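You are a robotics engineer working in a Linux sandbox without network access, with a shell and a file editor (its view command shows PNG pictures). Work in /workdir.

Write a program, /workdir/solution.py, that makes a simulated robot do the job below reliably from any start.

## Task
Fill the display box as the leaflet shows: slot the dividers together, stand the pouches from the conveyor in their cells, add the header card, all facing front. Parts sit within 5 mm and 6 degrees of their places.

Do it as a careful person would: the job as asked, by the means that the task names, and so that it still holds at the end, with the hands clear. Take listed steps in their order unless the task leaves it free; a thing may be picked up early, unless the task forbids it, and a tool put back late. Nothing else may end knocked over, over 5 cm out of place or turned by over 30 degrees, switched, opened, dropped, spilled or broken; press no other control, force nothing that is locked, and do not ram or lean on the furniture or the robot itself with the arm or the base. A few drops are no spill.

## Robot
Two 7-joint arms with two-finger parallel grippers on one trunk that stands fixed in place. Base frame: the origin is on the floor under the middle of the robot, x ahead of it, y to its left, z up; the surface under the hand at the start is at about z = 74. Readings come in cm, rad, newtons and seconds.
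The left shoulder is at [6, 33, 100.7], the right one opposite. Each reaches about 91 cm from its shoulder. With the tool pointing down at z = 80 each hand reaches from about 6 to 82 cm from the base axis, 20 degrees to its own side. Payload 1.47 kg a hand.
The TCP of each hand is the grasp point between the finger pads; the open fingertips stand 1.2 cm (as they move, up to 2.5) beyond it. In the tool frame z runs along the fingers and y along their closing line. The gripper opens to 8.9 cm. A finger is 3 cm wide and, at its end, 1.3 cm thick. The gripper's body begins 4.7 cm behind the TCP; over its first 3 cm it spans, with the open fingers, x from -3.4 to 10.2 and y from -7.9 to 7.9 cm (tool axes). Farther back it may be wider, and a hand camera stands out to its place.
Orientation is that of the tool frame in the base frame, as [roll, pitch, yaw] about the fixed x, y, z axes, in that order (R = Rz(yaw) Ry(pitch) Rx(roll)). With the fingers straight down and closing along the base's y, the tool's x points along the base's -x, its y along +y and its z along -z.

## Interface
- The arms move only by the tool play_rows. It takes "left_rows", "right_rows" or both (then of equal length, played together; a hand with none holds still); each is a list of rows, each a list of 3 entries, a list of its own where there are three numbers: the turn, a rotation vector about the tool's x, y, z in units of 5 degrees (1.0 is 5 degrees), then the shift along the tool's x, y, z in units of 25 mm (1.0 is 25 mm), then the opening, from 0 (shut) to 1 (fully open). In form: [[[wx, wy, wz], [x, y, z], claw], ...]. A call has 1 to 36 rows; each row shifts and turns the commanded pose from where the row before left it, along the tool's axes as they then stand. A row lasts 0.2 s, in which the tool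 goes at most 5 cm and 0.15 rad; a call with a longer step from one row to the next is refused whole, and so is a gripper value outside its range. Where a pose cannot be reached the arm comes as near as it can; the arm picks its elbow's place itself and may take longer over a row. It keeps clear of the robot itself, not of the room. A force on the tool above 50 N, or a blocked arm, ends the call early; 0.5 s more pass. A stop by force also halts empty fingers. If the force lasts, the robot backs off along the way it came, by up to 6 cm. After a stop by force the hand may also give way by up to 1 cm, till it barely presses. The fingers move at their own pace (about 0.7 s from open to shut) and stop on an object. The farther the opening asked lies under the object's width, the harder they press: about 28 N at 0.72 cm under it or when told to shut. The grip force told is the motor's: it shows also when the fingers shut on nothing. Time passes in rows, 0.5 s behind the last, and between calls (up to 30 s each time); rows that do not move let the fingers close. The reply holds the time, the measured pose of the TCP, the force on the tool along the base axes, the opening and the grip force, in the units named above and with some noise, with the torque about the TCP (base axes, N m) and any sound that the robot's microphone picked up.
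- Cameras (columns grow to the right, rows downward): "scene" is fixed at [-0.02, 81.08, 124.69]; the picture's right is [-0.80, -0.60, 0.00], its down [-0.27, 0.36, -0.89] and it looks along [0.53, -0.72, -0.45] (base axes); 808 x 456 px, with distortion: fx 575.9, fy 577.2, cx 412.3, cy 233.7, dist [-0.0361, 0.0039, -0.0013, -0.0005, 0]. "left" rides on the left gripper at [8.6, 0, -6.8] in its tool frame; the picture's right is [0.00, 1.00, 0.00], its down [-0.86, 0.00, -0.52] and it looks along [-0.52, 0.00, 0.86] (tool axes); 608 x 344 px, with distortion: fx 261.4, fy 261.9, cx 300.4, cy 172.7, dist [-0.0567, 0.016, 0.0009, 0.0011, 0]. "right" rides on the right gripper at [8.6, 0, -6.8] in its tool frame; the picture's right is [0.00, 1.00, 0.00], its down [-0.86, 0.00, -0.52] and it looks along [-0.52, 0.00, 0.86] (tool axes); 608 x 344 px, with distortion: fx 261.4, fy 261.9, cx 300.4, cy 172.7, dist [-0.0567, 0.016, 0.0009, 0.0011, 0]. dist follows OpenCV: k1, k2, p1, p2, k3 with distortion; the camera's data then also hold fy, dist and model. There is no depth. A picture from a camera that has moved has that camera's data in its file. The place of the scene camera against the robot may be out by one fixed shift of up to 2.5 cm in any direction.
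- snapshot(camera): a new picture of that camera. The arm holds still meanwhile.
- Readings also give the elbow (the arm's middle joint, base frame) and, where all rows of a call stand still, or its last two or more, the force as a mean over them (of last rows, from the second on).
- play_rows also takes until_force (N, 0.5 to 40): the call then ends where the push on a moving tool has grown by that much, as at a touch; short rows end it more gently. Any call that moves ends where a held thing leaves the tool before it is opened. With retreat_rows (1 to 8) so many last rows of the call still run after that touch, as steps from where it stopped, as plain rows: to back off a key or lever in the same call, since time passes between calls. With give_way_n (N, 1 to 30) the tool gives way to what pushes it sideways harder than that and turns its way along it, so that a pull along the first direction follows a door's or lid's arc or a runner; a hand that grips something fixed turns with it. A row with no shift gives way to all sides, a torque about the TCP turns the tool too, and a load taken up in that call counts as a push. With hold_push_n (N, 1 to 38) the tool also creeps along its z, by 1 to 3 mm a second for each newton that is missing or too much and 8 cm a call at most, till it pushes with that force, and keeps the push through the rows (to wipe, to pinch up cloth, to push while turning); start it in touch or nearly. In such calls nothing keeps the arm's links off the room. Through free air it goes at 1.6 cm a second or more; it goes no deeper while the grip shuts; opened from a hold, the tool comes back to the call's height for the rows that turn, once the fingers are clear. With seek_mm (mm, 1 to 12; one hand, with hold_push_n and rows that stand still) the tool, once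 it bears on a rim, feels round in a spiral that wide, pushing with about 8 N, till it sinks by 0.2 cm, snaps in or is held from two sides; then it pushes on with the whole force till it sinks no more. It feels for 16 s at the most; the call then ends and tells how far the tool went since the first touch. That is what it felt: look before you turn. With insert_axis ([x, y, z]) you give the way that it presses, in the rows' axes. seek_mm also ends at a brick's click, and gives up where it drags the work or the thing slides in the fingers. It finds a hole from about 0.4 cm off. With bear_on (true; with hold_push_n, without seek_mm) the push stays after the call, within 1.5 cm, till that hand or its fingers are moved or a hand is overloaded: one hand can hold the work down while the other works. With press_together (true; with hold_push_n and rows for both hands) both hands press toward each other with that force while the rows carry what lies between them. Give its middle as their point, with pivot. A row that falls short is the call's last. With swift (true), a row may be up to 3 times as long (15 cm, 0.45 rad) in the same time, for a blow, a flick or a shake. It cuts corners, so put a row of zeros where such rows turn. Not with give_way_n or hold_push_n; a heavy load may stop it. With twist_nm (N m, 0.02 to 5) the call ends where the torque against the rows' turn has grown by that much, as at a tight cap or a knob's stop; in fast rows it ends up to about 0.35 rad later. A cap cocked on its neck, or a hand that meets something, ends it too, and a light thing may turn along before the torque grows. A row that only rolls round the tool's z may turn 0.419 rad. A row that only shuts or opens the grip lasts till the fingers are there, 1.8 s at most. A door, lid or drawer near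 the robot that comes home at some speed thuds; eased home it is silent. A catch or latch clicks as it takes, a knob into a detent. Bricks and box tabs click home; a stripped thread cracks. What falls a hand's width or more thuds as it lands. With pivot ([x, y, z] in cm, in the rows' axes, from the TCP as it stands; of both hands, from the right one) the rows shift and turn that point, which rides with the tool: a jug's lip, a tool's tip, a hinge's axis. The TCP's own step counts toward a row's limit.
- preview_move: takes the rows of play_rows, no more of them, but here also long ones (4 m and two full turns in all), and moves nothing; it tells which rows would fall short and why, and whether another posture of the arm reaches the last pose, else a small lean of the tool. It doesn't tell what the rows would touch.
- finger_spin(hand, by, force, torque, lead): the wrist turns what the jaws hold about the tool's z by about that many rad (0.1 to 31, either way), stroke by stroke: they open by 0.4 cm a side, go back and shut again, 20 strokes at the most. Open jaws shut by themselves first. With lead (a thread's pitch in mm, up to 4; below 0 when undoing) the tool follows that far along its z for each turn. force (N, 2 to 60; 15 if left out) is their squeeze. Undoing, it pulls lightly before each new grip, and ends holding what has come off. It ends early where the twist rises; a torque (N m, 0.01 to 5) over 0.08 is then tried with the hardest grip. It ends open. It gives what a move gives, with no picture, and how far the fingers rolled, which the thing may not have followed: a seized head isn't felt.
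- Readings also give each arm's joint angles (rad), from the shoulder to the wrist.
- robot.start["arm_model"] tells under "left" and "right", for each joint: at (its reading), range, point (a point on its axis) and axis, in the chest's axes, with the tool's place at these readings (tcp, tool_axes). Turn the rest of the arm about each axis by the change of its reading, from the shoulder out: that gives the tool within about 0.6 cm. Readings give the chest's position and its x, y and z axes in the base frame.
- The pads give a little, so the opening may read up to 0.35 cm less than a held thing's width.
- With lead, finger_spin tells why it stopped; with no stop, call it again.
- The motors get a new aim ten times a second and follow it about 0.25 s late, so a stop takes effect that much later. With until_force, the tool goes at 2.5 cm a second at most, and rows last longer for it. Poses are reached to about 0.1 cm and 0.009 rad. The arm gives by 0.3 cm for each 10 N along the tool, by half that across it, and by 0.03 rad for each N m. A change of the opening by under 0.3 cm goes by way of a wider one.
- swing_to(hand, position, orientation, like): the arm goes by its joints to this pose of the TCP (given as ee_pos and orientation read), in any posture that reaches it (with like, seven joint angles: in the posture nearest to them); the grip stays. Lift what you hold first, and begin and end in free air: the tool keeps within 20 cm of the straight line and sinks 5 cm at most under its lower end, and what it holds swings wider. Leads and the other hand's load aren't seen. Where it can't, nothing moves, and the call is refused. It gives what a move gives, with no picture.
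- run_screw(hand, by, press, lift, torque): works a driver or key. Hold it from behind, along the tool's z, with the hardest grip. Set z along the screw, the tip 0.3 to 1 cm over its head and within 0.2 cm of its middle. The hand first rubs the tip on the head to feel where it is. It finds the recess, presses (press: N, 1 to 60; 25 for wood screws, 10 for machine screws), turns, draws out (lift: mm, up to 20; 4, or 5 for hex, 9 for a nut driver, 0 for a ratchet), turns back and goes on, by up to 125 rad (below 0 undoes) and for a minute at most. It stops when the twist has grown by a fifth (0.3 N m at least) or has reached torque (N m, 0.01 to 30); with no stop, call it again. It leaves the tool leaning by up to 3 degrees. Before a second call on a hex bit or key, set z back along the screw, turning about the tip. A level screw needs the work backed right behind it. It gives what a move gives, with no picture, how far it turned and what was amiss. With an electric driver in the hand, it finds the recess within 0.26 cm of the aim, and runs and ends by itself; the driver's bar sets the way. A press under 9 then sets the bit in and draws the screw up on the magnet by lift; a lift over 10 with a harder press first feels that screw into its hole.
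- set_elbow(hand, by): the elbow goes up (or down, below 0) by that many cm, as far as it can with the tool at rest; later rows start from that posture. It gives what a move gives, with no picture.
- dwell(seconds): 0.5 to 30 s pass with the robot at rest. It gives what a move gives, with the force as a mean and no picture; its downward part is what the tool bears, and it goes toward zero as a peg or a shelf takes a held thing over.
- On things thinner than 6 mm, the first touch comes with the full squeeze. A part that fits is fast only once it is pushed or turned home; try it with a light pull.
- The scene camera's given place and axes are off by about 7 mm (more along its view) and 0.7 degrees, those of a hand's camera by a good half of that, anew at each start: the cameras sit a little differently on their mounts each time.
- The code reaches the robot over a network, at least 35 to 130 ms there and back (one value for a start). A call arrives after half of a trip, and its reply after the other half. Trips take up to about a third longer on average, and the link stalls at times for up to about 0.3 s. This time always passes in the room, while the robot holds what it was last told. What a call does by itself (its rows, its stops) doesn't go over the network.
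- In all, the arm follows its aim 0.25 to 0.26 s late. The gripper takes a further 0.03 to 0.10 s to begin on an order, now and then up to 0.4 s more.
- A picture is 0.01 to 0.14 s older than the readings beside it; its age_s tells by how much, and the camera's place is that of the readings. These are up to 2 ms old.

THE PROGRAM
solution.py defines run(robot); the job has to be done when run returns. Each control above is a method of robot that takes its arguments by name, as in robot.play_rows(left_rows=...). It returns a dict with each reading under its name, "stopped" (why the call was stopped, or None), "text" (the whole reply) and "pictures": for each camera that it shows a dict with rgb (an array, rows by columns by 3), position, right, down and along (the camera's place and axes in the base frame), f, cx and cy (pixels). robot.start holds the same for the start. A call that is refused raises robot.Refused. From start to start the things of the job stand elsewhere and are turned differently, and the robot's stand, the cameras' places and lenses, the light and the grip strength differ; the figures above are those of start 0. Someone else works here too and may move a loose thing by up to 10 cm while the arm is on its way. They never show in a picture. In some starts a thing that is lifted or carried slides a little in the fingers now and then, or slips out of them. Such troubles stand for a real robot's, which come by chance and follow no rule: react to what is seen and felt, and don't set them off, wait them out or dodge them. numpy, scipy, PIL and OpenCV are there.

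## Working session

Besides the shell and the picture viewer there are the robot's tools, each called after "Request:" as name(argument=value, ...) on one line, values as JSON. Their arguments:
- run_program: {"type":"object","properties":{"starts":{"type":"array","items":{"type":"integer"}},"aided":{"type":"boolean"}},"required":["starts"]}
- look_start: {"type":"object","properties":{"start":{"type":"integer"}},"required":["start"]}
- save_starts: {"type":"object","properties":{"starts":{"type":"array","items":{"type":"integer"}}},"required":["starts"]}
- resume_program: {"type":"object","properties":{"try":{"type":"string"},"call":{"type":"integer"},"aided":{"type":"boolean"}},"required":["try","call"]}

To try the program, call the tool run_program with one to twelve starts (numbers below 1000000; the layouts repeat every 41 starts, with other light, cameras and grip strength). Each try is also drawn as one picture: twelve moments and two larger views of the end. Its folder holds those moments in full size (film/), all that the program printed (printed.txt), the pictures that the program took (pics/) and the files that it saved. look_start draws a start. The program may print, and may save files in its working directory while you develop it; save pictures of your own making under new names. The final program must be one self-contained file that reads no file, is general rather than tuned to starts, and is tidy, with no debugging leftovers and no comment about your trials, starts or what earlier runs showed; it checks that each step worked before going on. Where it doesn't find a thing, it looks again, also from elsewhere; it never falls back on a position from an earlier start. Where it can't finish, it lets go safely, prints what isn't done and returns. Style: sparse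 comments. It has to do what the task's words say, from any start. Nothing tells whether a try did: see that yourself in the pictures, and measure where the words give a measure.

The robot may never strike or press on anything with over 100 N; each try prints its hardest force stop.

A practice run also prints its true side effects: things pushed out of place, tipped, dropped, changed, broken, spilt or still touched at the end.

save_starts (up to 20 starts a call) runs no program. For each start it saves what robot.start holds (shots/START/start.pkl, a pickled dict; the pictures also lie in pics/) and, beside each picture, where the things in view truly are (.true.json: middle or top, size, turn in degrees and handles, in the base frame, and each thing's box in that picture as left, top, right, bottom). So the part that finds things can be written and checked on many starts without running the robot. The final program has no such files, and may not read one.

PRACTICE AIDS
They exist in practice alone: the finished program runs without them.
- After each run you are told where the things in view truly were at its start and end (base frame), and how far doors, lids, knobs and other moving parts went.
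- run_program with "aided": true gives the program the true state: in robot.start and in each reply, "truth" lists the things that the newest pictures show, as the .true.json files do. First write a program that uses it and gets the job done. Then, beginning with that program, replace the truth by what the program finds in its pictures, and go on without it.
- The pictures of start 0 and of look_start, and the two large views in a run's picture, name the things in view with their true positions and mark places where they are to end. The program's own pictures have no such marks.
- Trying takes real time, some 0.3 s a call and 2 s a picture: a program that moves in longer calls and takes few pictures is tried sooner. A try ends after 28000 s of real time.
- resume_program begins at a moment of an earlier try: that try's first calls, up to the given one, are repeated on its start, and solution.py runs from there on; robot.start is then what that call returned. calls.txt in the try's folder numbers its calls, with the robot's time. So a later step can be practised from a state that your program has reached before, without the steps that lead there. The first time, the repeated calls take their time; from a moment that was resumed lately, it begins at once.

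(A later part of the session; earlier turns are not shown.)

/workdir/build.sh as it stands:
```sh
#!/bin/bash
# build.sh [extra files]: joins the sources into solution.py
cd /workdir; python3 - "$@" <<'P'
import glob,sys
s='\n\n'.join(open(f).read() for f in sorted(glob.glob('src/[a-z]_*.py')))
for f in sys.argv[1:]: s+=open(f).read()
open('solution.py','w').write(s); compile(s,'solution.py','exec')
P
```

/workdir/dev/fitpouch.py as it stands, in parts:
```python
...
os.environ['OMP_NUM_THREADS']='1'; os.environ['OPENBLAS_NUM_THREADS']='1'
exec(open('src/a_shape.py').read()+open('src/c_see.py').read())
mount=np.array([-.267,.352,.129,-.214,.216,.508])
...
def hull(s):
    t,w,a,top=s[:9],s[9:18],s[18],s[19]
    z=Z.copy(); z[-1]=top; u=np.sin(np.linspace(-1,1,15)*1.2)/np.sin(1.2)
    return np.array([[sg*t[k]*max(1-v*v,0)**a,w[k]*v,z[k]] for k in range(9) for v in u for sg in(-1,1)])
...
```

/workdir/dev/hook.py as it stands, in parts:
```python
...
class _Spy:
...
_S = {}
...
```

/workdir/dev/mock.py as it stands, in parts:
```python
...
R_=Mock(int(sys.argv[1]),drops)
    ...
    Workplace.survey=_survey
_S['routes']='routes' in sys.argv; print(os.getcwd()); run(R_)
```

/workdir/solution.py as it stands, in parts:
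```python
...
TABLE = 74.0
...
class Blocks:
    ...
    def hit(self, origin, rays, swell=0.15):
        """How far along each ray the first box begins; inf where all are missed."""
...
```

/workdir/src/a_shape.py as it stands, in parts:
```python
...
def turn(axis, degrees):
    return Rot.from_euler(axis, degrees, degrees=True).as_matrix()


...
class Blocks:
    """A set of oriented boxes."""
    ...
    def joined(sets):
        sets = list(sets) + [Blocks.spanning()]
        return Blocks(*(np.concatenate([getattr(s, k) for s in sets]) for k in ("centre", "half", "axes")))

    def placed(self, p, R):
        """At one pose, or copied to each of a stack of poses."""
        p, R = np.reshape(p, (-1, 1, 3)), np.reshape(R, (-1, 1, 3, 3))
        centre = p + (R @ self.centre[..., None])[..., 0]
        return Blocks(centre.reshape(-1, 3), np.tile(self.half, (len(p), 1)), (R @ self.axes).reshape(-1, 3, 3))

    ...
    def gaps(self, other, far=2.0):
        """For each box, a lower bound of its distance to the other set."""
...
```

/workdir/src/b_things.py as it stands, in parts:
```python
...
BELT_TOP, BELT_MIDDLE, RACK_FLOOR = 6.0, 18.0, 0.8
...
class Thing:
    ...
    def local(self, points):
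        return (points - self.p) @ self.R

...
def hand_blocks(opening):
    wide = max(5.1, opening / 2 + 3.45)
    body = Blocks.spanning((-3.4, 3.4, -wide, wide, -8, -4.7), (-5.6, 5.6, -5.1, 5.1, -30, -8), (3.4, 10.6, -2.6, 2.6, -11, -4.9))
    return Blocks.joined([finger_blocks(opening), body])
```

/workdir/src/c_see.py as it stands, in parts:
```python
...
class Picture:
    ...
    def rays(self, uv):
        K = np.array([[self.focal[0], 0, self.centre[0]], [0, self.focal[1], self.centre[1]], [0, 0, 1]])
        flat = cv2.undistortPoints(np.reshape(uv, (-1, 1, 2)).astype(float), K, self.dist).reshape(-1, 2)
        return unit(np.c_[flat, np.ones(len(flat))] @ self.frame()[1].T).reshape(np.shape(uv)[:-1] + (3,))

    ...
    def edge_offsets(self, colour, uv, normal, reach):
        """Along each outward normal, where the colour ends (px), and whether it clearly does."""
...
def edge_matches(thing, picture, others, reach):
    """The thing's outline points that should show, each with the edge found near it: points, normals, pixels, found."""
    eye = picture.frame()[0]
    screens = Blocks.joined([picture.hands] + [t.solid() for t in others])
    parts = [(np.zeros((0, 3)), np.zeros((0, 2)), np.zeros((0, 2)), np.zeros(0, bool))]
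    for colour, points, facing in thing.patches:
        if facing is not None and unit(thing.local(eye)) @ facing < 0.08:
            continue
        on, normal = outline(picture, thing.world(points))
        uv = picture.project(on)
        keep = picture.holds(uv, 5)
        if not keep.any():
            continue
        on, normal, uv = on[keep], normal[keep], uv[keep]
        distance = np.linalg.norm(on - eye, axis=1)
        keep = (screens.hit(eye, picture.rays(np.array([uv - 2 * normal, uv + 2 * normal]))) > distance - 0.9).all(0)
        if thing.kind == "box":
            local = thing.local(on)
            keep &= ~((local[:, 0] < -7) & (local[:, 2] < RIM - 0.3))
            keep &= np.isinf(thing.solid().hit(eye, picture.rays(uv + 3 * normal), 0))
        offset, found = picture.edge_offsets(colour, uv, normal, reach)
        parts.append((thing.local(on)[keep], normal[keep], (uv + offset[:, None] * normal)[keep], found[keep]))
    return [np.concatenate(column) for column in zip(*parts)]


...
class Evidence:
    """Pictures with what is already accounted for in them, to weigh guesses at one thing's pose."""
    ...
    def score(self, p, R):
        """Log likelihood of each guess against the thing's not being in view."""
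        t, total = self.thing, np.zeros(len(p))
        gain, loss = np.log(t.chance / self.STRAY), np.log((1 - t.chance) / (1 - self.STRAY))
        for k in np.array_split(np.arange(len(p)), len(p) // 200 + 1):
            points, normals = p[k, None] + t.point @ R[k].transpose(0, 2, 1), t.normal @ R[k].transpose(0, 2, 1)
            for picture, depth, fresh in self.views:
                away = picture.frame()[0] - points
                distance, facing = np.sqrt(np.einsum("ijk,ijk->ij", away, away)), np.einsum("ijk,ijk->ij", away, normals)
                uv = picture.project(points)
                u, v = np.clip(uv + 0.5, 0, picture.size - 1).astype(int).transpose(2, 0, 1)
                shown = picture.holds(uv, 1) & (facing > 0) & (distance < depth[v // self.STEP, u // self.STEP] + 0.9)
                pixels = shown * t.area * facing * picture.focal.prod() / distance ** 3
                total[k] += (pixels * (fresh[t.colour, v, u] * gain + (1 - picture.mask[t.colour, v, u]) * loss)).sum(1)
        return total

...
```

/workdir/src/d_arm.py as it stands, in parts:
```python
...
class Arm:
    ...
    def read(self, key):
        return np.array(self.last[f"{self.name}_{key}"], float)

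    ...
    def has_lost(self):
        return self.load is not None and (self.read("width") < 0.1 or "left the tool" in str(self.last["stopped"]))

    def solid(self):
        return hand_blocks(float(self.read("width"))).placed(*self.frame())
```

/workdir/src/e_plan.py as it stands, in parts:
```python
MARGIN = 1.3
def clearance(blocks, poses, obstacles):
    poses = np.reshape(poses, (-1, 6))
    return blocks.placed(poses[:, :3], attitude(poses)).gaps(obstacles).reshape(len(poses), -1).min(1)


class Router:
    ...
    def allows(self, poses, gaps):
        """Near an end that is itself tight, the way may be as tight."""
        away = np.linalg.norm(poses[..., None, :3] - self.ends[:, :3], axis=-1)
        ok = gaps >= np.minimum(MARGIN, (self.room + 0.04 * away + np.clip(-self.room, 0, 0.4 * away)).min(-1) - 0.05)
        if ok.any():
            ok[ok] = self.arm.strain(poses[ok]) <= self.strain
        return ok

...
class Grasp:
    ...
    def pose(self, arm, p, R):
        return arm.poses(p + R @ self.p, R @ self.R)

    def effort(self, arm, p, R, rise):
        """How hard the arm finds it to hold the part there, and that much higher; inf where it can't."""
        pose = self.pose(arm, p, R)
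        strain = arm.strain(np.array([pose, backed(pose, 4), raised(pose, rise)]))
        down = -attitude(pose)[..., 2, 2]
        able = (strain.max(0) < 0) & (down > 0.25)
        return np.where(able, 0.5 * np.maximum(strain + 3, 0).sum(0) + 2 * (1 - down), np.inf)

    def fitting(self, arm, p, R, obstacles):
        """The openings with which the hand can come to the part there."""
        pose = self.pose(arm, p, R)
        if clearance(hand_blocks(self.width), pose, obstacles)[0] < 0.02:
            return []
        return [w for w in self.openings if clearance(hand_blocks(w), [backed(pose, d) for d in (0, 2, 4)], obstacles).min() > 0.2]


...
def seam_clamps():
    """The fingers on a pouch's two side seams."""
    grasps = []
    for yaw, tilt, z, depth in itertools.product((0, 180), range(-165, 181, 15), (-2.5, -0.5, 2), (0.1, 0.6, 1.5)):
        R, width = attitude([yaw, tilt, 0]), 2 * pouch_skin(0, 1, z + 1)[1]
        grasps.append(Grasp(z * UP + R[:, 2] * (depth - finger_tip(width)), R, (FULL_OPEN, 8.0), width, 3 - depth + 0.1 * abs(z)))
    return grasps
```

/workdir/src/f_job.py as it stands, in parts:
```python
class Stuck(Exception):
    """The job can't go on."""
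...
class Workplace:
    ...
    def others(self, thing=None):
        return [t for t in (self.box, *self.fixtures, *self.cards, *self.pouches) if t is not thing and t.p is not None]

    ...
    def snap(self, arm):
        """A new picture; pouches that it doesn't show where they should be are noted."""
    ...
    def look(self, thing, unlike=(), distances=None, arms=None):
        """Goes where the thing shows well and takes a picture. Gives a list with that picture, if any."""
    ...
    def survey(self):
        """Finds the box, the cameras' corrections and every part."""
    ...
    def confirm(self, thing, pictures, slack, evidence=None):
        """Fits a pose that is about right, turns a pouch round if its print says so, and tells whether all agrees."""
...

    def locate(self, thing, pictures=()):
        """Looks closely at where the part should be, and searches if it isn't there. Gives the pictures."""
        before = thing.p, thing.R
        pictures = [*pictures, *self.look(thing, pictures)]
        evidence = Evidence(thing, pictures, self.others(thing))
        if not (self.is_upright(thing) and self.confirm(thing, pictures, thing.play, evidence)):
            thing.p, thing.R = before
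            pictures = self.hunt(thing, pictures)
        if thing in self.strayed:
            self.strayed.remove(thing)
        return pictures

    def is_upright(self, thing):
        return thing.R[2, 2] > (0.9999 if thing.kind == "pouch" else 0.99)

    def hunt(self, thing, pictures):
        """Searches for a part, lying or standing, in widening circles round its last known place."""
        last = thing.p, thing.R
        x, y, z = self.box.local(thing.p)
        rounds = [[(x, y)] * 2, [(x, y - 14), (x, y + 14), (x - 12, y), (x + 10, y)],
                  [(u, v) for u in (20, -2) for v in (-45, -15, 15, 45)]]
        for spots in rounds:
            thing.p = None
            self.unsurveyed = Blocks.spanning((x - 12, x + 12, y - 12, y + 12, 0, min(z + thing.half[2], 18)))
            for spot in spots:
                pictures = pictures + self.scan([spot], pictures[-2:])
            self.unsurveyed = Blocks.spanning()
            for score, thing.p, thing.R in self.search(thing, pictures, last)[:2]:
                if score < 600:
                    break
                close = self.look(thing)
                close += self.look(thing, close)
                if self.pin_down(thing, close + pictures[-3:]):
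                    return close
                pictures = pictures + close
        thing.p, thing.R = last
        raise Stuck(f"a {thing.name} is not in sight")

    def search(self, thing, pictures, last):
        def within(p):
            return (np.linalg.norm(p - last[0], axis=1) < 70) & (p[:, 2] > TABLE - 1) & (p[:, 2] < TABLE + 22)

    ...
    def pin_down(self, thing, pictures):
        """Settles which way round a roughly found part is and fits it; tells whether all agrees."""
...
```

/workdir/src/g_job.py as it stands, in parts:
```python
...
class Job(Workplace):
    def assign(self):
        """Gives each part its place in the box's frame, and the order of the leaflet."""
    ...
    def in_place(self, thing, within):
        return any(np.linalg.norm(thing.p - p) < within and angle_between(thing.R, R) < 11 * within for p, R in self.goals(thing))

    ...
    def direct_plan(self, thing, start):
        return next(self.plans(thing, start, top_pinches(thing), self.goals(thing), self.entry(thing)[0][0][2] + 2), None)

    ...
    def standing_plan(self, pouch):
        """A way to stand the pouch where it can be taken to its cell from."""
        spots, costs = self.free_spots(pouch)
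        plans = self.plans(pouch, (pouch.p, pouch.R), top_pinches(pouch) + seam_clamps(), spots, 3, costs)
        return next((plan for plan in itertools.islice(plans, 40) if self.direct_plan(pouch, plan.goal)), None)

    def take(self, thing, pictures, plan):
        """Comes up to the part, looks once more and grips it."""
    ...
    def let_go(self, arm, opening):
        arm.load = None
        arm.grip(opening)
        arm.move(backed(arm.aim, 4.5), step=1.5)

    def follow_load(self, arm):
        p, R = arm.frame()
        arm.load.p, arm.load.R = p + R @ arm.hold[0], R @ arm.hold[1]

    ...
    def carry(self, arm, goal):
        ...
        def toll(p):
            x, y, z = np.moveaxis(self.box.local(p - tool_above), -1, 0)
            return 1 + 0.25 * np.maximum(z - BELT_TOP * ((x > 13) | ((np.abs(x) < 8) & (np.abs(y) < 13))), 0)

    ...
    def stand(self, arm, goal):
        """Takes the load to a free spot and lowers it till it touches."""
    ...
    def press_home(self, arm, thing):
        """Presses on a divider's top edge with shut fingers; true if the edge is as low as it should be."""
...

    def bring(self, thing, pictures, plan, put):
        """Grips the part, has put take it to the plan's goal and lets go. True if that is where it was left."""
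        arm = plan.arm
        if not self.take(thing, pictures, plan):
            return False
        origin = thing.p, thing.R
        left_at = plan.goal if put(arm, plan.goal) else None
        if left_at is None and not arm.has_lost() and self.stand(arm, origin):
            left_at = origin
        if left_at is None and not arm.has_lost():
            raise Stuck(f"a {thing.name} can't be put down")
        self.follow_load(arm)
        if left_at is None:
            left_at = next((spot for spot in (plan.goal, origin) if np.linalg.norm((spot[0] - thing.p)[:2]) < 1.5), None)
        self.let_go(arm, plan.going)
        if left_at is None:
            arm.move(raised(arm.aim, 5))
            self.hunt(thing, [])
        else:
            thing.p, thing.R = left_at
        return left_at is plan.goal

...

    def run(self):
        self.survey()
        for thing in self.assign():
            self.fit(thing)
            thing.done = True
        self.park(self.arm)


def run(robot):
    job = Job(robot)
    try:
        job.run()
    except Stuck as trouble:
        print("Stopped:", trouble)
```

```bash
cd /workdir && python3 - <<'P'
def sub(f,a,b,n=1):
    s=open(f).read(); assert a in s,(f,a); open(f,'w').write(s.replace(a,b) if n==0 else s.replace(a,b,n))
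sub('src/g_job.py','return 1 + 0.25 * np.maximum(z - BELT_TOP * ((x > 13) | ((np.abs(x) < 8) & (np.abs(y) < 13))), 0)','return 1 + 0.25 * np.maximum(z - BELT_TOP * (x > 13), 0)')
sub('src/g_job.py','x, y, z = np.moveaxis','x, _, z = np.moveaxis')
sub('src/c_see.py','''        offset, found = picture.edge_offsets(colour, uv, normal, reach)
''','''        offset, found = picture.edge_offsets(colour, uv, normal, reach)
        alike = Blocks.joined(t.solid() for t in others if any(patch[0] == colour for patch in t.patches))
        keep &= found | np.isinf(alike.hit(eye, picture.rays(uv + 3 * normal)))
''')
sub('src/c_see.py','''pixels = shown * t.area * facing * picture.focal.prod() / distance ** 3
                total[k] += (pixels * (''','''area = shown * t.area * facing / distance
                total[k] += (area * (''')
sub('src/c_see.py','"""Log likelihood of each guess against the thing\'s not being in view."""','"""How much better each guess explains the pictures than the thing\'s not being there."""')
s=open('src/f_job.py').read()
a=s.index('    def locate('); b=s.index('    def is_upright(')
s=s[:a]+'''    def locate(self, thing, pictures=()):
        """Looks closely at where the part should be, and searches if it isn't there. Gives the pictures."""
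        before, pictures = (thing.p, thing.R), list(pictures)
        if thing in self.strayed:
            self.strayed.remove(thing)
        for looks in range(3):
            pictures += self.look(thing, pictures)
            if self.is_upright(thing):
                found = self.confirm(thing, pictures, thing.play, Evidence(thing, pictures, self.others(thing)))
            else:
                found = len(pictures) > 1 and self.pin_down(thing, pictures)
            if found and (thing.doubt[:2].max() < 0.08 and thing.doubt[5] < 1.8 or looks == 2):
                return pictures
            thing.p, thing.R = before
            if looks and not found:
                break
        return self.hunt(thing, pictures)

'''+s[b:]
s=s.replace('if score < 600:','if score < 12:').replace("(p[:, 2] < TABLE + 22)","(p[:, 2] < TABLE + 7.5 + thing.half[2])")
s=s.replace('''                if self.pin_down(thing, close + pictures[-3:]):
''','''                if self.pin_down(thing, close + pictures[-3:]):
                    self.strayed = [t for t in self.strayed if t is not thing]
''')
open('src/f_job.py','w').write(s)
s=open('src/g_job.py').read()
a=s.index('    def bring('); b=s.index('    def run(self)')
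s=s[:a]+'''    def bring(self, thing, plan, put):
        """Has put take the gripped part to the plan's goal, or else puts it back. Gives where it was left, if known."""
        arm, origin = plan.arm, (thing.p, thing.R)
        left_at = plan.goal if put(arm, plan.goal) else None
        if left_at is None and not arm.has_lost() and self.stand(arm, origin):
            left_at = origin
        if left_at is None and not arm.has_lost():
            raise Stuck(f"a {thing.name} can't be put down")
        self.follow_load(arm)
        if left_at is None:
            left_at = next((spot for spot in (plan.goal, origin) if np.linalg.norm((spot[0] - thing.p)[:2]) < 1.5), None)
        self.let_go(arm, plan.going)
        if left_at is not None:
            thing.p, thing.R = left_at
        return left_at

    def fit(self, thing):
        """Gets one part into its place, whatever it takes on the way."""
        pictures = self.locate(thing)
        for attempt in range(10):
            if self.in_place(thing, 0.33 + 0.01 * attempt):
                return
            while self.strayed:
                self.locate(self.strayed[0])
            plan, put = self.direct_plan(thing, (thing.p, thing.R)), self.insert
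            if plan is None and thing.kind == "pouch":
                plan, put = self.standing_plan(thing), self.stand
            if plan is None:
                raise Stuck(f"a {thing.name} can't be reached")
            if not self.take(thing, pictures, plan):
                pictures = self.locate(thing)
                continue
            left_at = self.bring(thing, plan, put)
            if left_at is plan.goal and "divider" in thing.kind:
                if self.press_home(plan.arm, thing):
                    return
                left_at = None
            pictures = self.hunt(thing, []) if left_at is None else self.locate(thing, [self.snap(plan.arm)])
        raise Stuck(f"a {thing.name} won't go into its place")

'''+s[b:]
open('src/g_job.py','w').write(s)
P
cat > dev/t7.py <<'P'
import sys
s=open('/workdir/dev/mock.py').read(); exec(s[:s.index("_S['routes']")])
_S['robot']=_Spy(R_); j=Job(_S['robot']); j.survey(); j.assign()
t=j.pouches[0]; t.R=turn('z',40)@turn('y',99); t.p=R_.O+[3,-45,-(t.hull@t.R[2]).min()]
fixed=Blocks.joined(u.solid() for u in j.others(t)); a=j.arms[1]
for g in seam_clamps():
    e=g.effort(a,t.p,t.R,3); P=g.pose(a,t.p,t.R)
    if np.isfinite(e) and abs(g.p[2]+1)<9 and 25<abs(P[4])<70 and P[3]<200: print(g.p,P,e,clearance(hand_blocks(g.width),P,fixed),clearance(hand_blocks(8.9),P,fixed))
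P
python3 dev/t7.py 4 | head -40
```

```text
[-0.47 -0.   -4.27] [ 46.82 -37.66  76.4   40.   -66.    -0.  ] 1.1865267138483995 [-5.29] [-5.29]
[-0.35 -0.   -3.79] [ 47.17 -37.37  76.2   40.   -66.    -0.  ] 1.1865267138483995 [-5.49] [-5.49]
[-0.11 -0.   -2.92] [ 47.8  -36.84  75.84  40.   -66.    -0.  ] 1.1865267138483995 [-5.86] [-5.86]
[-0.46 -0.   -2.22] [ 48.37 -36.37  76.07  40.   -66.    -0.  ] 1.1865267138483995 [-5.62] [-5.62]
[-0.33 -0.   -1.74] [ 48.72 -36.07  75.87  40.   -66.    -0.  ] 1.1865267138483995 [-5.82] [-5.82]
[-0.1  -0.   -0.87] [ 49.35 -35.54  75.5   40.   -66.    -0.  ] 1.1865267138483995 [-6.19] [-6.19]
[-0.45  0.    0.34] [ 50.31 -34.74  75.65  40.   -66.    -0.  ] 1.1865267138483995 [-6.04] [-6.04]
[-0.32  0.    0.82] [ 50.66 -34.45  75.45  40.   -66.    -0.  ] 1.1865267138483995 [-6.24] [-6.24]
[-0.08  0.    1.69] [ 51.29 -33.92  75.09  40.   -66.    -0.  ] 1.1865267138483995 [-6.61] [-6.61]
[-0.92 -0.   -4.09] [ 47.02 -37.5   76.81  40.   -51.    -0.  ] 0.7413592179003254 [-2.34] [-2.34]
[-0.67 -0.   -3.66] [ 47.31 -37.25  76.5   40.   -51.    -0.  ] 0.7413592179003254 [-2.66] [-2.66]
[-0.22 -0.   -2.88] [ 47.85 -36.8   75.93  40.   -51.    -0.  ] 0.7413592179003254 [-3.22] [-3.22]
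[-0.89 -0.   -2.05] [ 48.56 -36.21  76.47  40.   -51.    -0.  ] 0.7413592179003254 [-2.68] [-2.68]
[-0.64 -0.   -1.61] [ 48.86 -35.96  76.15  40.   -51.    -0.  ] 0.7413592179003254 [-3.] [-3.]
[-0.19 -0.   -0.83] [ 49.39 -35.51  75.59  40.   -51.    -0.  ] 0.7413592179003254 [-3.57] [-3.57]
[-0.86  0.    0.51] [ 50.49 -34.59  76.04  40.   -51.    -0.  ] 0.7413592179003254 [-3.12] [-3.12]
[-0.61  0.    0.94] [ 50.79 -34.34  75.72  40.   -51.    -0.  ] 0.7413592179003254 [-3.43] [-3.43]
[-0.16  0.    1.72] [ 51.32 -33.89  75.16  40.   -51.    -0.  ] 0.7413592179003254 [-4.] [-4.]
[-1.3 -0.  -3.8] [ 47.28 -37.28  77.14  40.   -36.    -0.  ] 0.3819660112501051 [0.7] [0.88]
[-0.94 -0.   -3.44] [ 47.51 -37.09  76.74  40.   -36.    -0.  ] 0.3819660112501051 [0.29] [0.47]
[-0.31 -0.   -2.81] [ 47.91 -36.75  76.01  40.   -36.    -0.  ] 0.3819660112501051 [-0.44] [-0.26]
[-1.26 -0.   -1.76] [ 48.82 -35.99  76.79  40.   -36.    -0.  ] 0.42677298124950935 [0.38] [0.52]
[-0.91 -0.   -1.41] [ 49.04 -35.8   76.39  40.   -36.    -0.  ] 0.4670988870614603 [-0.02] [0.12]
[-0.27 -0.   -0.77] [ 49.45 -35.46  75.66  40.   -36.    -0.  ] 0.5287405840905812 [-0.75] [-0.61]
[-1.22  0.    0.78] [ 50.74 -34.38  76.35  40.   -36.    -0.  ] 0.8080371017339902 [-0.01] [0.08]
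[-0.86  0.    1.14] [ 50.96 -34.19  75.94  40.   -36.    -0.  ] 0.864040732999551 [-0.41] [-0.32]
[-0.23  0.    1.77] [ 51.37 -33.85  75.21  40.   -36.    -0.  ] 0.9499445119770411 [-1.14] [-1.05]
[-1.59 -0.   -1.58] [ 48.99 -35.84  77.08  40.    39.    -0.  ] 4.307543381964945 [-0.22] [-0.22]
[-1.16 -0.   -1.83] [ 48.75 -36.05  76.7   40.    39.    -0.  ] 4.339682096386977 [-0.25] [-0.25]
[-0.38 -0.   -2.28] [ 48.32 -36.41  76.    40.    39.    -0.  ] 4.3989459852611335 [-0.45] [-0.25]
[-1.55 -0.    0.39] [ 50.48 -34.6   76.73  40.    39.    -0.  ] 4.366659062262868 [-1.73] [-1.73]
[-1.11 -0.    0.14] [ 50.24 -34.8   76.34  40.    39.    -0.  ] 4.398060277128835 [-1.73] [-1.73]
[-0.33 -0.   -0.31] [ 49.81 -35.16  75.65  40.    39.    -0.  ] 4.4556421107858615 [-1.73] [-1.73]
[-1.49  0.    2.86] [ 52.34 -33.03  76.29  40.    39.    -0.  ] 4.418271318847663 [-3.89] [-3.89]
[-1.06  0.    2.61] [ 52.1  -33.24  75.9   40.    39.    -0.  ] 4.449243543098345 [-3.89] [-3.89]
[-0.28  0.    2.16] [ 51.67 -33.6   75.2   40.    39.    -0.  ] 4.505583883571044 [-3.89] [-3.89]
[-1.3 -0.  -1.2] [ 49.25 -35.63  76.74  40.    54.    -0.  ] 5.009657354823654 [-5.76] [-5.76]
[-0.94 -0.   -1.56] [ 48.94 -35.89  76.44  40.    54.    -0.  ] 5.053929887974358 [-5.76] [-5.76]
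[-1.26 -0.    0.76] [ 50.73 -34.39  76.4   40.    54.    -0.  ] 4.9415807450543126 [-5.76] [-5.76]
[-0.91 -0.    0.41] [ 50.42 -34.65  76.1   40.    54.    -0.  ] 4.9891869705356955 [-5.76] [-5.76]
```

```bash
cd /workdir && cat > dev/t7.py <<'P'
import sys
s=open('/workdir/dev/mock.py').read(); exec(s[:s.index("_S['routes']")])
_S['robot']=_Spy(R_); j=Job(_S['robot']); j.survey(); j.assign()
t=j.pouches[0]; rng=np.random.default_rng(1); n=ok=0
fixed=Blocks.joined(u.solid() for u in j.others(t))
while n<25:
    t.R=turn('z',rng.uniform(0,360))@turn('y',rng.choice([-99,99])); x,y=rng.uniform([-6,-50],[22,48]); t.p=R_.O+[x,y,6*(x>12.3)-(t.hull@t.R[2]).min()]
    if t.blocks.placed(t.p+[0,0,1],t.R).gaps(fixed).min()<0.05 or 12<x<14: continue
    n+=1; takes=[(a,g) for a in j.arms for g in seam_clamps() if np.isfinite(g.effort(a,t.p,t.R,3)) and g.fitting(a,t.p,t.R,fixed)]
    _log0=_log; _log=lambda *a:0; p=j.standing_plan(t); _log=_log0
    print(j.box.local(t.p).round(),'top',t.R[:2,2].round(1),len(takes),'theta',sorted({round(np.degrees(np.arccos(-g.R[2,2]))) for a,g in takes}),p and (p.arm.name,p.grasp.pose(p.arm,t.p,t.R)[3:5].round(),p.grasp.pose(p.arm,*p.goal)[3:5].round(),j.box.local(p.goal[0]).round()))
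P
time python3 dev/t7.py 4 | head -40
```

```text
[21. 44.  7.] top [ 0.2 -1. ] 42 theta [75, 90, 105, 120] ('left', array([101., -24.]), array([129.,  75.]), array([19., 45., 12.]))
[ -1. -42.   1.] top [ 0.3 -0.9] 46 theta [45, 60, 75, 90, 105, 120] ('right', array([109., -24.]), array([251.,  75.]), array([ 17., -53.,  12.]))
[17. 44.  7.] top [-0.6 -0.8] 24 theta [75, 90, 105, 120] None
[  1. -43.   1.] top [0. 1.] 52 theta [60, 75, 90, 105, 120, 135, 150, 165] ('right', array([88., 39.]), array([ 45., -60.]), array([ 17., -55.,  12.]))
[21. 44.  7.] top [1.  0.2] 15 theta [90, 105, 120] None
[  4. -44.   1.] top [-1.   0.1] 5 theta [90, 105] None
[ -5. -43.   1.] top [0.6 0.8] 48 theta [75, 90, 105, 120, 135, 150] ('right', array([50., 24.]), array([ 23., -75.]), array([ 18., -54.,  12.]))
[-0. 47.  1.] top [1.  0.2] 0 theta [] None
[19. 39.  7.] top [ 0.3 -0.9] 24 theta [90, 105, 120, 135, 150, 165] None
[-0.  5.  1.] top [ 0.6 -0.7] 0 theta [] None
[  0. -41.   1.] top [-0.2  1. ] 48 theta [75, 90, 105, 120, 135, 150, 165] None
[ -1. -43.   1.] top [-0.2 -1. ] 49 theta [45, 60, 75, 90, 105, 120] None
[  1. -47.   1.] top [-0.7  0.7] 44 theta [45, 60, 75, 90, 105, 120] ('right', array([138.,  39.]), array([ 80., -60.]), array([ 18., -55.,  12.]))
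[  6. -50.   1.] top [-0.6  0.8] 15 theta [45, 60, 75, 90, 105] ('right', array([128.,  54.]), array([ 94., -45.]), array([  6., -48.,   6.]))
[19. 46.  7.] top [-0.3  0.9] 52 theta [45, 60, 75, 90, 105, 120] ('left', array([288., -24.]), array([113.,  75.]), array([17., 42., 12.]))
[ -5. -46.   1.] top [-1.  -0.2] 13 theta [60, 105, 120] ('right', array([193.,  39.]), array([ 91., -60.]), array([ 17., -54.,  12.]))
[ -1. -43.   1.] top [ 0.3 -0.9] 46 theta [45, 60, 75, 90, 105, 120] ('right', array([107., -24.]), array([226.,  75.]), array([ 17., -54.,  12.]))
[  4. -48.   1.] top [ 0.1 -1. ] 41 theta [75, 90, 105, 120, 135] None
[-0. -2.  1.] top [-0.4  0.9] 0 theta [] None
[ -3. -47.   1.] top [-0.8 -0.6] 54 theta [45, 60, 75, 90, 105, 120, 135] ('right', array([220.,  39.]), array([ 22., -60.]), array([ 17., -54.,  12.]))
[0. 5. 1.] top [-0.9 -0.3] 8 theta [75, 90, 105] ('left', array([197.,  24.]), array([341., -75.]), array([18., 47., 12.]))
[18. 37.  7.] top [ 1.  -0.1] 0 theta [] None
[21. 41.  7.] top [ 0.2 -1. ] 39 theta [90, 105, 120, 135, 150] None
[ -5. -46.   1.] top [ 0.9 -0.5] 49 theta [60, 75, 90, 105, 120, 135, 150, 165] ('right', array([153., -24.]), array([231.,  75.]), array([ 17., -53.,  12.]))
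[19. 41.  7.] top [ 0.9 -0.4] 25 theta [90, 105, 120] None
real	1m21.640s
user	1m20.901s
sys	0m0.128s
```

```bash
cd /workdir && sed -i 's/BELT_TOP \* (x > 13), 0)/BELT_TOP * (x > 15), 0)/' src/g_job.py && (timeout 550 python3 dev/mock.py 0 routes > /tmp/o0.txt 2>&1 &  timeout 550 python3 dev/mock.py 4 pouch@1:3,-45,0,140,99 pouch@4:-2,48,0,10,0 > /tmp/o4.txt 2>&1; wait); cut -c1-200 /tmp/o0.txt | grep -v '^ *$' | grep -v ' lower \| carry True\|locate\|take True' | tail -12; cut -c1-250 /tmp/o4.txt | grep -v '^ *$' | grep -v ' lower \| carry True\|locate\|take True' | tail -30; ./build.sh dev/hook.py
```

```text
 446.3 c325 p78 corners [[17, -50, 19], [17, -50, 20]] [0.0s]
 461.5 c339 p82 corners NONE [[ 53.59 -45.5   93.19 251.41   0.01   0.01]
 [ 32.29   5.01  93.05 270.     0.     0.  ]] [1.49 1.04] 0 [0.6s]
 461.5 c339 p82 carry False yellow pouch at [ 16.6 -50.5  11.5] y-109 t0 ERR [ 0.07 -0.03 -0.02] dy0 T0 w0.3 [0.6s]
 461.5 c339 p82 corners [[17, -51, 19], [17, -51, 20]] [0.0s]
 477.7 c353 p86 corners NONE [[ 53.6  -45.51  93.19 251.35   0.01   0.01]
 [ 32.29   5.01  93.05 270.     0.     0.  ]] [1.49 1.04] 0 [0.5s]
 477.7 c353 p86 carry False yellow pouch at [ 16.6 -50.5  11.5] y-109 t0 ERR [ 0.08 -0.01 -0.02] dy1 T0 w0.3 [0.5s]
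 477.7 c353 p86 corners [[17, -51, 19], [17, -51, 20]] [0.0s]
 493.1 c367 p90 corners [[17, -51, 19], [-9, -15, 19], [-9, -2, 19], [-7, -0, 19], [-5, 0, 19]] [0.2s]
Stopped: a yellow pouch won't go into its place
 511.8 c379 p93 END cpu 53
/tmp/mk3190
   5.9 c2 p0 elbow {'hand': 'left', 'by': 30} [0, 0, 130]
 147.5 c98 p14 play left FAIL the held thing left the tool want [ 51.71   2.1   93.05 270.    -0.     0.  ] off [ 2.31 13.11  1.71 -0.    0.    0.  ] spare 17.4 roll 110/110 bend 0/62 [0.1s]
 147.5 c98 p14 carry False red pouch at [ 7.   5.2 14.6] y-90 t0 ERR [-10.98  -2.29   3.06] dy3 T0 w0.0 [0.2s]
 147.5 c98 p14 has_lost SLIP red pouch after 3.6 s, moved [-11.08 -13.25   3.06] [0.0s]
 154.7 c104 p16 search 84 [  3.1 -44.8   1.4] t99 | 83 [  4.2 -46.    1.6] t72 | 81 [  3.4 -44.6   1.5] t121 TRUE [([50.0, -35.0, 75.27], -310, 99)] [1.0s]
 159.3 c108 p18 pin_down True red pouch at [  3.  -45.    1.3] y50 t99 ERR [ 0. -0.  0.] dy0 T99 [0.9s]
 159.3 c108 p18 standing_plan ('right', array([ 49.52, -34.6 ,  76.74, 140.  ,  38.91,  -0.11]), array([ 63.58, -45.7 ,  85.89,  28.69, -60.  ,  -0.  ]), array([-1.55, -0.  ,  0.39])) [1.6s]
 234.2 c149 p28 play left FAIL the held thing left the tool want [51.7  10.   93.05 90.    0.   -0.  ] off [ 5.71  9.71  1.71 -1.78  0.    0.  ] spare 15.7 roll -77/-77 bend 0/63 [0.1s]
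 234.2 c149 p28 carry False yellow pouch at [10.4  9.7 14.6] y-92 t0 ERR [-7.59  2.21  3.06] dy1 T0 w0.0 [0.2s]
 234.2 c149 p28 has_lost SLIP yellow pouch after 3.6 s, moved [ -7.57 -18.81   3.06] [0.0s]
 239.2 c155 p30 search 56 [-2.2 47.5  5.8] t2 | 55 [-1.8 50.1  4.1] t13 | 49 [-2.6 45.5  7. ] t5 TRUE [([45.0, 58.0, 79.5], -80, 0)] [1.0s]
 245.0 c159 p32 pin_down True yellow pouch at [-2.  48.   5.5] y-80 t0 ERR [-0.02 -0.01 -0.  ] dy-0 T0 [1.0s]
 501.7 c326 p76 END cpu 49
```

```bash
cd /workdir && cut -c1-200 /tmp/o0.txt | grep -v '^ *$' | grep -v ' lower \| carry True' | sed -n '32,62p'
```

```text
 243.0 c168 p34 corners [[18, 17, 19], [14, 0, 19], [7, -5, 26], [1, -7, 24], [0, -8, 19]] [0.1s]
 259.5 c180 p37 locate red pouch at [-0.1 -7.9  5.8] y-90 t0 ERR [-0.09 -0.01  0.  ] dy-0 T0 doubt [0.03 0.02 0.02 0.93] [0.9s]
 261.2 c182 p38 locate yellow pouch at [ 17.7 -22.5  11.5] y-88 t0 ERR [-0.09  0.03 -0.  ] dy-1 T0 doubt [0.03 0.02 0.02 0.9 ] [0.6s]
 273.0 c187 p39 take True right [91.  0.  0.] yellow pouch at [ 17.8 -22.5  11.5] y-89 t0 ERR [ 0.01  0.02 -0.  ] dy-2 T0 w0.3  [0.5s]
 273.0 c187 p39 corners [[18, -22, 19], [-3, -16, 19], [-4, -14, 19], [-4, -1, 19], [-3, 0, 19], [-1, 0, 19], [-0, 0, 19]] [0.1s]
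 295.1 c199 p42 locate yellow pouch at [-0.1  0.1  5.8] y-89 t0 ERR [-0.07  0.04 -0.01] dy-1 T0 doubt [0.03 0.03 0.02 0.76] [1.1s]
 296.8 c201 p43 locate red pouch at [ 17.9 -11.5  11.5] y-98 t0 ERR [-0.09  0.04 -0.  ] dy-1 T0 doubt [0.03 0.02 0.02 1.08] [0.6s]
 303.9 c205 p44 take True right [262.  -0.  -0.] red pouch at [ 18.  -11.5  11.5] y-98 t0 ERR [-0.04  0.04 -0.  ] dy-1 T0 w0.3  [0.3s]
 303.9 c205 p44 corners [[18, -11, 19], [10, -19, 19], [-2, -17, 19], [-4, -15, 19], [-5, -10, 19], [-5, -8, 19]] [0.1s]
 319.4 c217 p47 locate red pouch at [-4.8 -7.9  5.8] y-89 t0 ERR [-0.1   0.01  0.  ] dy-0 T0 doubt [0.03 0.01 0.02 0.76] [1.0s]
 323.3 c219 p48 locate teal pouch at [ 18.  -34.1  11.5] y-87 t0 ERR [ 0.11  0.01 -0.  ] dy0 T0 doubt [0.04 0.03 0.02 1.25] [0.6s]
 329.8 c223 p49 take True right [274.  -0.   0.] teal pouch at [ 18.  -34.1  11.5] y-86 t0 ERR [ 0.06  0.03 -0.  ] dy1 T0 w0.3  [0.3s]
 329.8 c223 p49 corners [[18, -34, 19], [-9, -16, 19], [-9, 1, 19], [-5, 8, 19]] [0.2s]
 349.1 c235 p52 locate teal pouch at [-4.8  7.8  5.8] y-91 t0 ERR [-0.05 -0.03 -0.01] dy0 T0 doubt [0.03 0.03 0.02 0.75] [0.9s]
 352.6 c237 p53 locate yellow pouch at [ 16.5 -50.4  11.5] y-110 t0 ERR [-0.07  0.06 -0.  ] dy-1 T0 doubt [0.03 0.02 0.02 0.9 ] [0.5s]
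 358.3 c241 p54 take True right [250.  -0.  -0.] yellow pouch at [ 16.6 -50.4  11.5] y-110 t0 ERR [-0.02  0.03 -0.  ] dy-1 T0 w0.3  [0.3s]
 358.3 c241 p54 corners NONE [[ 53.58 -45.37  93.2  250.38  -0.    -0.  ]
 [ 32.29   5.01  93.05 270.     0.     0.  ]] [1.5  1.04] 0 [0.6s]
 358.3 c241 p54 carry False yellow pouch at [ 16.6 -50.4  11.5] y-110 t0 ERR [-0.02  0.03 -0.  ] dy-1 T0 w0.3 [0.6s]
 358.3 c241 p54 corners [[17, -50, 19], [17, -50, 20]] [0.0s]
 367.2 c251 p57 locate yellow pouch at [ 16.6 -50.4  11.5] y-109 t0 ERR [-0.03  0.   -0.  ] dy0 T0 doubt [0.02 0.02 0.02 0.84] [0.7s]
 372.5 c255 p58 take True right [253.   0.  -0.] yellow pouch at [ 16.6 -50.4  11.5] y-107 t0 ERR [ 0.03 -0.03 -0.  ] dy2 T0 w0.3  [0.3s]
 372.5 c255 p58 corners NONE [[ 53.61 -45.42  93.2  252.52   0.    -0.  ]
 [ 32.29   5.01  93.05 270.     0.     0.  ]] [1.5  1.04] 0 [0.5s]
 372.5 c255 p58 carry False yellow pouch at [ 16.6 -50.4  11.5] y-107 t0 ERR [ 0.03 -0.03 -0.  ] dy2 T0 w0.3 [0.5s]
 372.5 c255 p58 corners [[17, -50, 19], [17, -50, 20]] [0.0s]
 382.6 c265 p61 locate yellow pouch at [ 16.6 -50.4  11.5] y-108 t0 ERR [ 0.06  0.02 -0.  ] dy1 T0 doubt [0.02 0.02 0.02 0.68] [0.7s]
 389.1 c269 p62 take True right [252.   0.  -0.] yellow pouch at [ 16.6 -50.4  11.5] y-108 t0 ERR [ 0.05  0.02 -0.  ] dy1 T0 w0.3  [0.3s]
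 389.1 c269 p62 corners NONE [[ 53.62 -45.4   93.2  252.43   0.    -0.  ]
 [ 32.29   5.01  93.05 270.     0.     0.  ]] [1.5  1.04] 0 [0.5s]
 389.1 c269 p62 carry False yellow pouch at [ 16.6 -50.4  11.5] y-108 t0 ERR [ 0.05  0.02 -0.  ] dy1 T0 w0.3 [0.5s]
```

```bash
cd /workdir && python3 - <<'P'
def sub(f,a,b,n=1):
    s=open(f).read(); assert a in s,(f,a); open(f,'w').write(s.replace(a,b) if n==0 else s.replace(a,b,n))
sub('src/e_plan.py','''        ok = gaps >= np.minimum(MARGIN, (self.room + 0.04 * away + np.clip(-self.room, 0, 0.4 * away)).min(-1) - 0.05)
''','''        needed = self.room - 0.1 + np.clip(0.3 - self.room, 0, 0.3 * away) + 0.15 * np.maximum(away - 8, 0)
        ok = gaps >= np.minimum(needed.min(-1), MARGIN)
''')
P
./build.sh dev/hook.py
```

```text
(no output)
```

Request:
run_program(starts=[0,4,6,7], aided=true)

```text
start 0: the program ran to its end; ended at 229 s after 128 calls; force stops 0; side effects: none; picture: runs/013_start0/film.png
truly, at the start (base frame, cm): long divider strip middle [31.5, 35.5, 77.5], turned -90.0 degrees; short divider strip middle [34.0, -22.0, 77.6], turned -90.0 degrees; long divider strip middle [37.0, 35.5, 77.5], turned -90.0 degrees; short divider strip middle [40.0, -22.0, 77.6], turned -90.0 degrees; header card middle [42.9, 35.5, 83.8], turned -90.0 degrees; mini pouch middle [55.0, 44.3, 85.5], turned -106.0 degrees; mini pouch middle [54.7, 34.6, 85.5], turned -90.0 degrees; mini pouch middle [54.8, 22.5, 85.5], turned -82.0 degrees; mini pouch middle [54.9, 12.7, 85.5], turned -87.0 degrees; mini pouch middle [53.7, 3.6, 85.5], turned 39.0 degrees; mini pouch middle [55.0, -6.5, 85.5], turned -97.0 degrees; mini pouch middle [54.8, -17.5, 85.5], turned -87.0 degrees; mini pouch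 middle [54.9, -29.1, 85.5], turned -87.0 degrees; mini pouch middle [53.6, -45.4, 85.5], turned -109.0 degrees; display box middle [37.4, 5.0, 77.7], turned -90.0 degrees; display leaflet middle [77.4, 0.0, 96.3], turned -90.0 degrees
truly, at the end (base frame, cm): long divider strip middle [39.3, 4.9, 77.1], turned -90.0 degrees; short divider strip middle [37.0, 8.9, 77.2], turned 0.0 degrees; long divider strip middle [34.6, 4.9, 77.1], turned -90.0 degrees; short divider strip middle [36.4, -12.9, 74.1], turned 3.0 degrees; header card middle [43.0, 35.5, 83.8], turned -90.0 degrees; mini pouch middle [55.0, 44.3, 85.5], turned -106.0 degrees; mini pouch middle [54.7, 34.6, 85.5], turned -90.0 degrees; mini pouch middle [54.8, 22.5, 85.5], turned -82.0 degrees; mini pouch middle [54.9, 12.7, 85.5], turned -87.0 degrees; mini pouch middle [53.7, 3.6, 85.5], turned 39.0 degrees; mini pouch middle [55.0, -6.5, 85.5], turned -97.0 degrees; mini pouch middle [54.8, -17.5, 85.5], turned -87.0 degrees; mini pouch middle [54.9, -29.1, 85.5], turned -87.0 degrees; mini pouch middle [53.6, -45.4, 85.5], turned -109.0 degrees; display box middle [37.4, 4.9, 77.7], turned -90.0 degrees; display leaflet middle [77.4, 0.0, 96.3], turned -90.0 degrees

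start 4: the program ran to its end; ended at 413 s after 232 calls; force stops 0; side effects: none; picture: runs/013_start4/film.png
truly, at the start (base frame, cm): long divider strip middle [41.5, 40.5, 77.5], turned -90.0 degrees; short divider strip middle [44.0, -17.0, 77.6], turned -90.0 degrees; long divider strip middle [47.0, 40.5, 77.5], turned -90.0 degrees; short divider strip middle [50.0, -17.0, 77.6], turned -90.0 degrees; header card middle [52.9, 40.5, 83.8], turned -90.0 degrees; mini pouch middle [65.4, 47.3, 85.5], turned -100.0 degrees; mini pouch middle [65.0, 38.5, 85.5], turned -91.0 degrees; mini pouch middle [65.0, 28.5, 85.5], turned -84.0 degrees; mini pouch middle [65.0, 17.5, 85.5], turned -93.0 degrees; mini pouch middle [65.0, 8.5, 85.5], turned -87.0 degrees; mini pouch middle [64.8, -1.4, 85.5], turned -101.0 degrees; mini pouch middle [66.2, -11.8, 85.5], turned -90.0 degrees; mini pouch middle [66.1, -22.0, 85.5], turned -150.0 degrees; mini pouch middle [66.1, -36.4, 85.5], turned -64.0 degrees; display box middle [47.4, 10.0, 77.7], turned -90.0 degrees
truly, at the end (base frame, cm): long divider strip middle [49.4, 10.0, 77.1], turned -90.0 degrees; short divider strip middle [47.1, 14.0, 77.2], turned 0.0 degrees; long divider strip middle [44.7, 10.0, 77.1], turned -90.0 degrees; short divider strip middle [47.0, 6.1, 77.2], turned 180.0 degrees; header card middle [53.0, 40.5, 83.8], turned -90.0 degrees; mini pouch middle [65.4, 47.3, 85.5], turned -100.0 degrees; mini pouch middle [65.0, 38.5, 85.5], turned -91.0 degrees; mini pouch middle [51.7, 2.4, 79.9], turned -90.0 degrees; mini pouch middle [65.0, 17.5, 85.5], turned -93.0 degrees; mini pouch middle [65.0, 8.5, 85.5], turned -87.0 degrees; mini pouch middle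 [64.8, -1.4, 85.5], turned -101.0 degrees; mini pouch middle [66.2, -11.8, 85.5], turned -90.0 degrees; mini pouch middle [66.1, -22.0, 85.5], turned -150.0 degrees; mini pouch middle [66.1, -36.4, 85.5], turned -64.0 degrees; display box middle [47.4, 10.0, 77.7], turned -90.0 degrees; nut pouch middle [23.8, -92.5, 92.8], turned -87.0 degrees

start 6: the program ran to its end; ended at 493 s after 273 calls; force stops 0; side effects: none; picture: runs/013_start6/film.png
truly, at the start (base frame, cm): long divider strip middle [46.5, 45.5, 77.5], turned -90.0 degrees; short divider strip middle [49.0, -12.0, 77.6], turned -90.0 degrees; long divider strip middle [52.0, 45.5, 77.5], turned -90.0 degrees; short divider strip middle [55.0, -12.0, 77.6], turned -90.0 degrees; header card middle [57.9, 45.5, 83.8], turned -90.0 degrees; mini pouch middle [70.7, 52.8, 85.5], turned -98.0 degrees; mini pouch middle [71.0, 42.7, 85.5], turned -90.0 degrees; mini pouch middle [70.0, 33.5, 85.5], turned -84.0 degrees; mini pouch middle [70.8, 23.9, 85.5], turned -45.0 degrees; mini pouch middle [67.5, 14.5, 85.5], turned -2.0 degrees; mini pouch middle [68.5, 2.4, 85.5], turned -176.0 degrees; mini pouch middle [69.7, -7.8, 85.5], turned 151.0 degrees; mini pouch middle [69.7, -16.8, 85.5], turned -78.0 degrees; mini pouch middle [70.4, -32.6, 85.5], turned 8.0 degrees; display box middle [52.4, 15.0, 77.7], turned -90.0 degrees
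truly, at the end (base frame, cm): long divider strip middle [54.3, 14.9, 77.1], turned -90.0 degrees; short divider strip middle [51.9, 18.8, 77.2], turned 180.0 degrees; long divider strip middle [49.6, 14.8, 77.1], turned -90.0 degrees; short divider strip middle [51.9, 11.0, 77.2], turned -180.0 degrees; header card middle [57.9, 45.5, 83.8], turned -90.0 degrees; mini pouch middle [56.7, 15.1, 79.9], turned 90.0 degrees; mini pouch middle [56.6, 22.6, 79.9], turned -90.0 degrees; mini pouch middle [56.6, 6.7, 79.9], turned -90.0 degrees; mini pouch middle [70.8, 23.9, 85.5], turned -45.0 degrees; mini pouch middle [67.5, 14.5, 85.5], turned -2.0 degrees; mini pouch middle [68.5, 2.4, 85.5], turned -176.0 degrees; mini pouch middle [69.7, -7.8, 85.5], turned 151.0 degrees; mini pouch middle [69.7, -16.8, 85.5], turned -78.0 degrees; mini pouch middle [70.4, -32.6, 85.5], turned 8.0 degrees; display box middle [52.4, 14.9, 77.7], turned -90.0 degrees; display leaflet middle [92.4, 10.0, 96.3], turned -90.0 degrees

start 7: the program ran to its end; ended at 844 s after 446 calls; force stops 0; side effects: none; picture: runs/013_start7/film.png
truly, at the start (base frame, cm): long divider strip middle [31.5, 40.5, 77.5], turned -90.0 degrees; short divider strip middle [34.0, -17.0, 77.6], turned -90.0 degrees; long divider strip middle [37.0, 40.5, 77.5], turned -90.0 degrees; short divider strip middle [40.0, -17.0, 77.6], turned -90.0 degrees; header card middle [42.9, 40.5, 83.8], turned -90.0 degrees; mini pouch middle [55.0, 49.3, 85.5], turned -97.0 degrees; mini pouch middle [55.0, 38.5, 85.5], turned -91.0 degrees; mini pouch middle [55.3, 29.8, 85.5], turned -87.0 degrees; mini pouch middle [54.4, 19.0, 85.5], turned -92.0 degrees; mini pouch middle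 [54.8, 8.9, 85.5], turned -86.0 degrees; mini pouch middle [54.6, -2.7, 85.5], turned -99.0 degrees; mini pouch middle [54.3, -11.7, 85.5], turned -87.0 degrees; mini pouch middle [54.7, -21.7, 85.5], turned -85.0 degrees; mini pouch middle [55.2, -33.2, 85.5], turned 53.0 degrees; display box middle [37.4, 10.0, 77.7], turned -90.0 degrees; display leaflet middle [77.4, 5.0, 96.3], turned -90.0 degrees
truly, at the end (base frame, cm): long divider strip middle [39.3, 9.9, 77.1], turned -90.0 degrees; short divider strip middle [36.9, 13.9, 77.1], turned 0.0 degrees; long divider strip middle [34.6, 9.9, 77.1], turned -90.0 degrees; short divider strip middle [36.9, 5.9, 77.1], turned 180.0 degrees; header card middle [43.0, 40.5, 83.8], turned -90.0 degrees; mini pouch middle [41.7, 10.1, 79.9], turned 90.0 degrees; mini pouch middle [41.6, 18.1, 79.9], turned -90.0 degrees; mini pouch middle [41.6, 2.2, 79.9], turned -90.0 degrees; mini pouch middle [36.6, 1.9, 79.9], turned -90.0 degrees; mini pouch middle [36.8, 18.0, 79.9], turned -90.0 degrees; mini pouch middle [36.6, 10.3, 79.9], turned -89.0 degrees; mini pouch middle [43.8, -15.5, 76.7], turned -68.0 degrees; mini pouch middle [54.7, -21.7, 85.5], turned -85.0 degrees; mini pouch middle [55.2, -33.2, 85.5], turned 53.0 degrees; display box middle [37.4, 10.0, 77.7], turned -90.0 degrees; display leaflet middle [77.4, 5.0, 96.3], turned -90.0 degrees
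```

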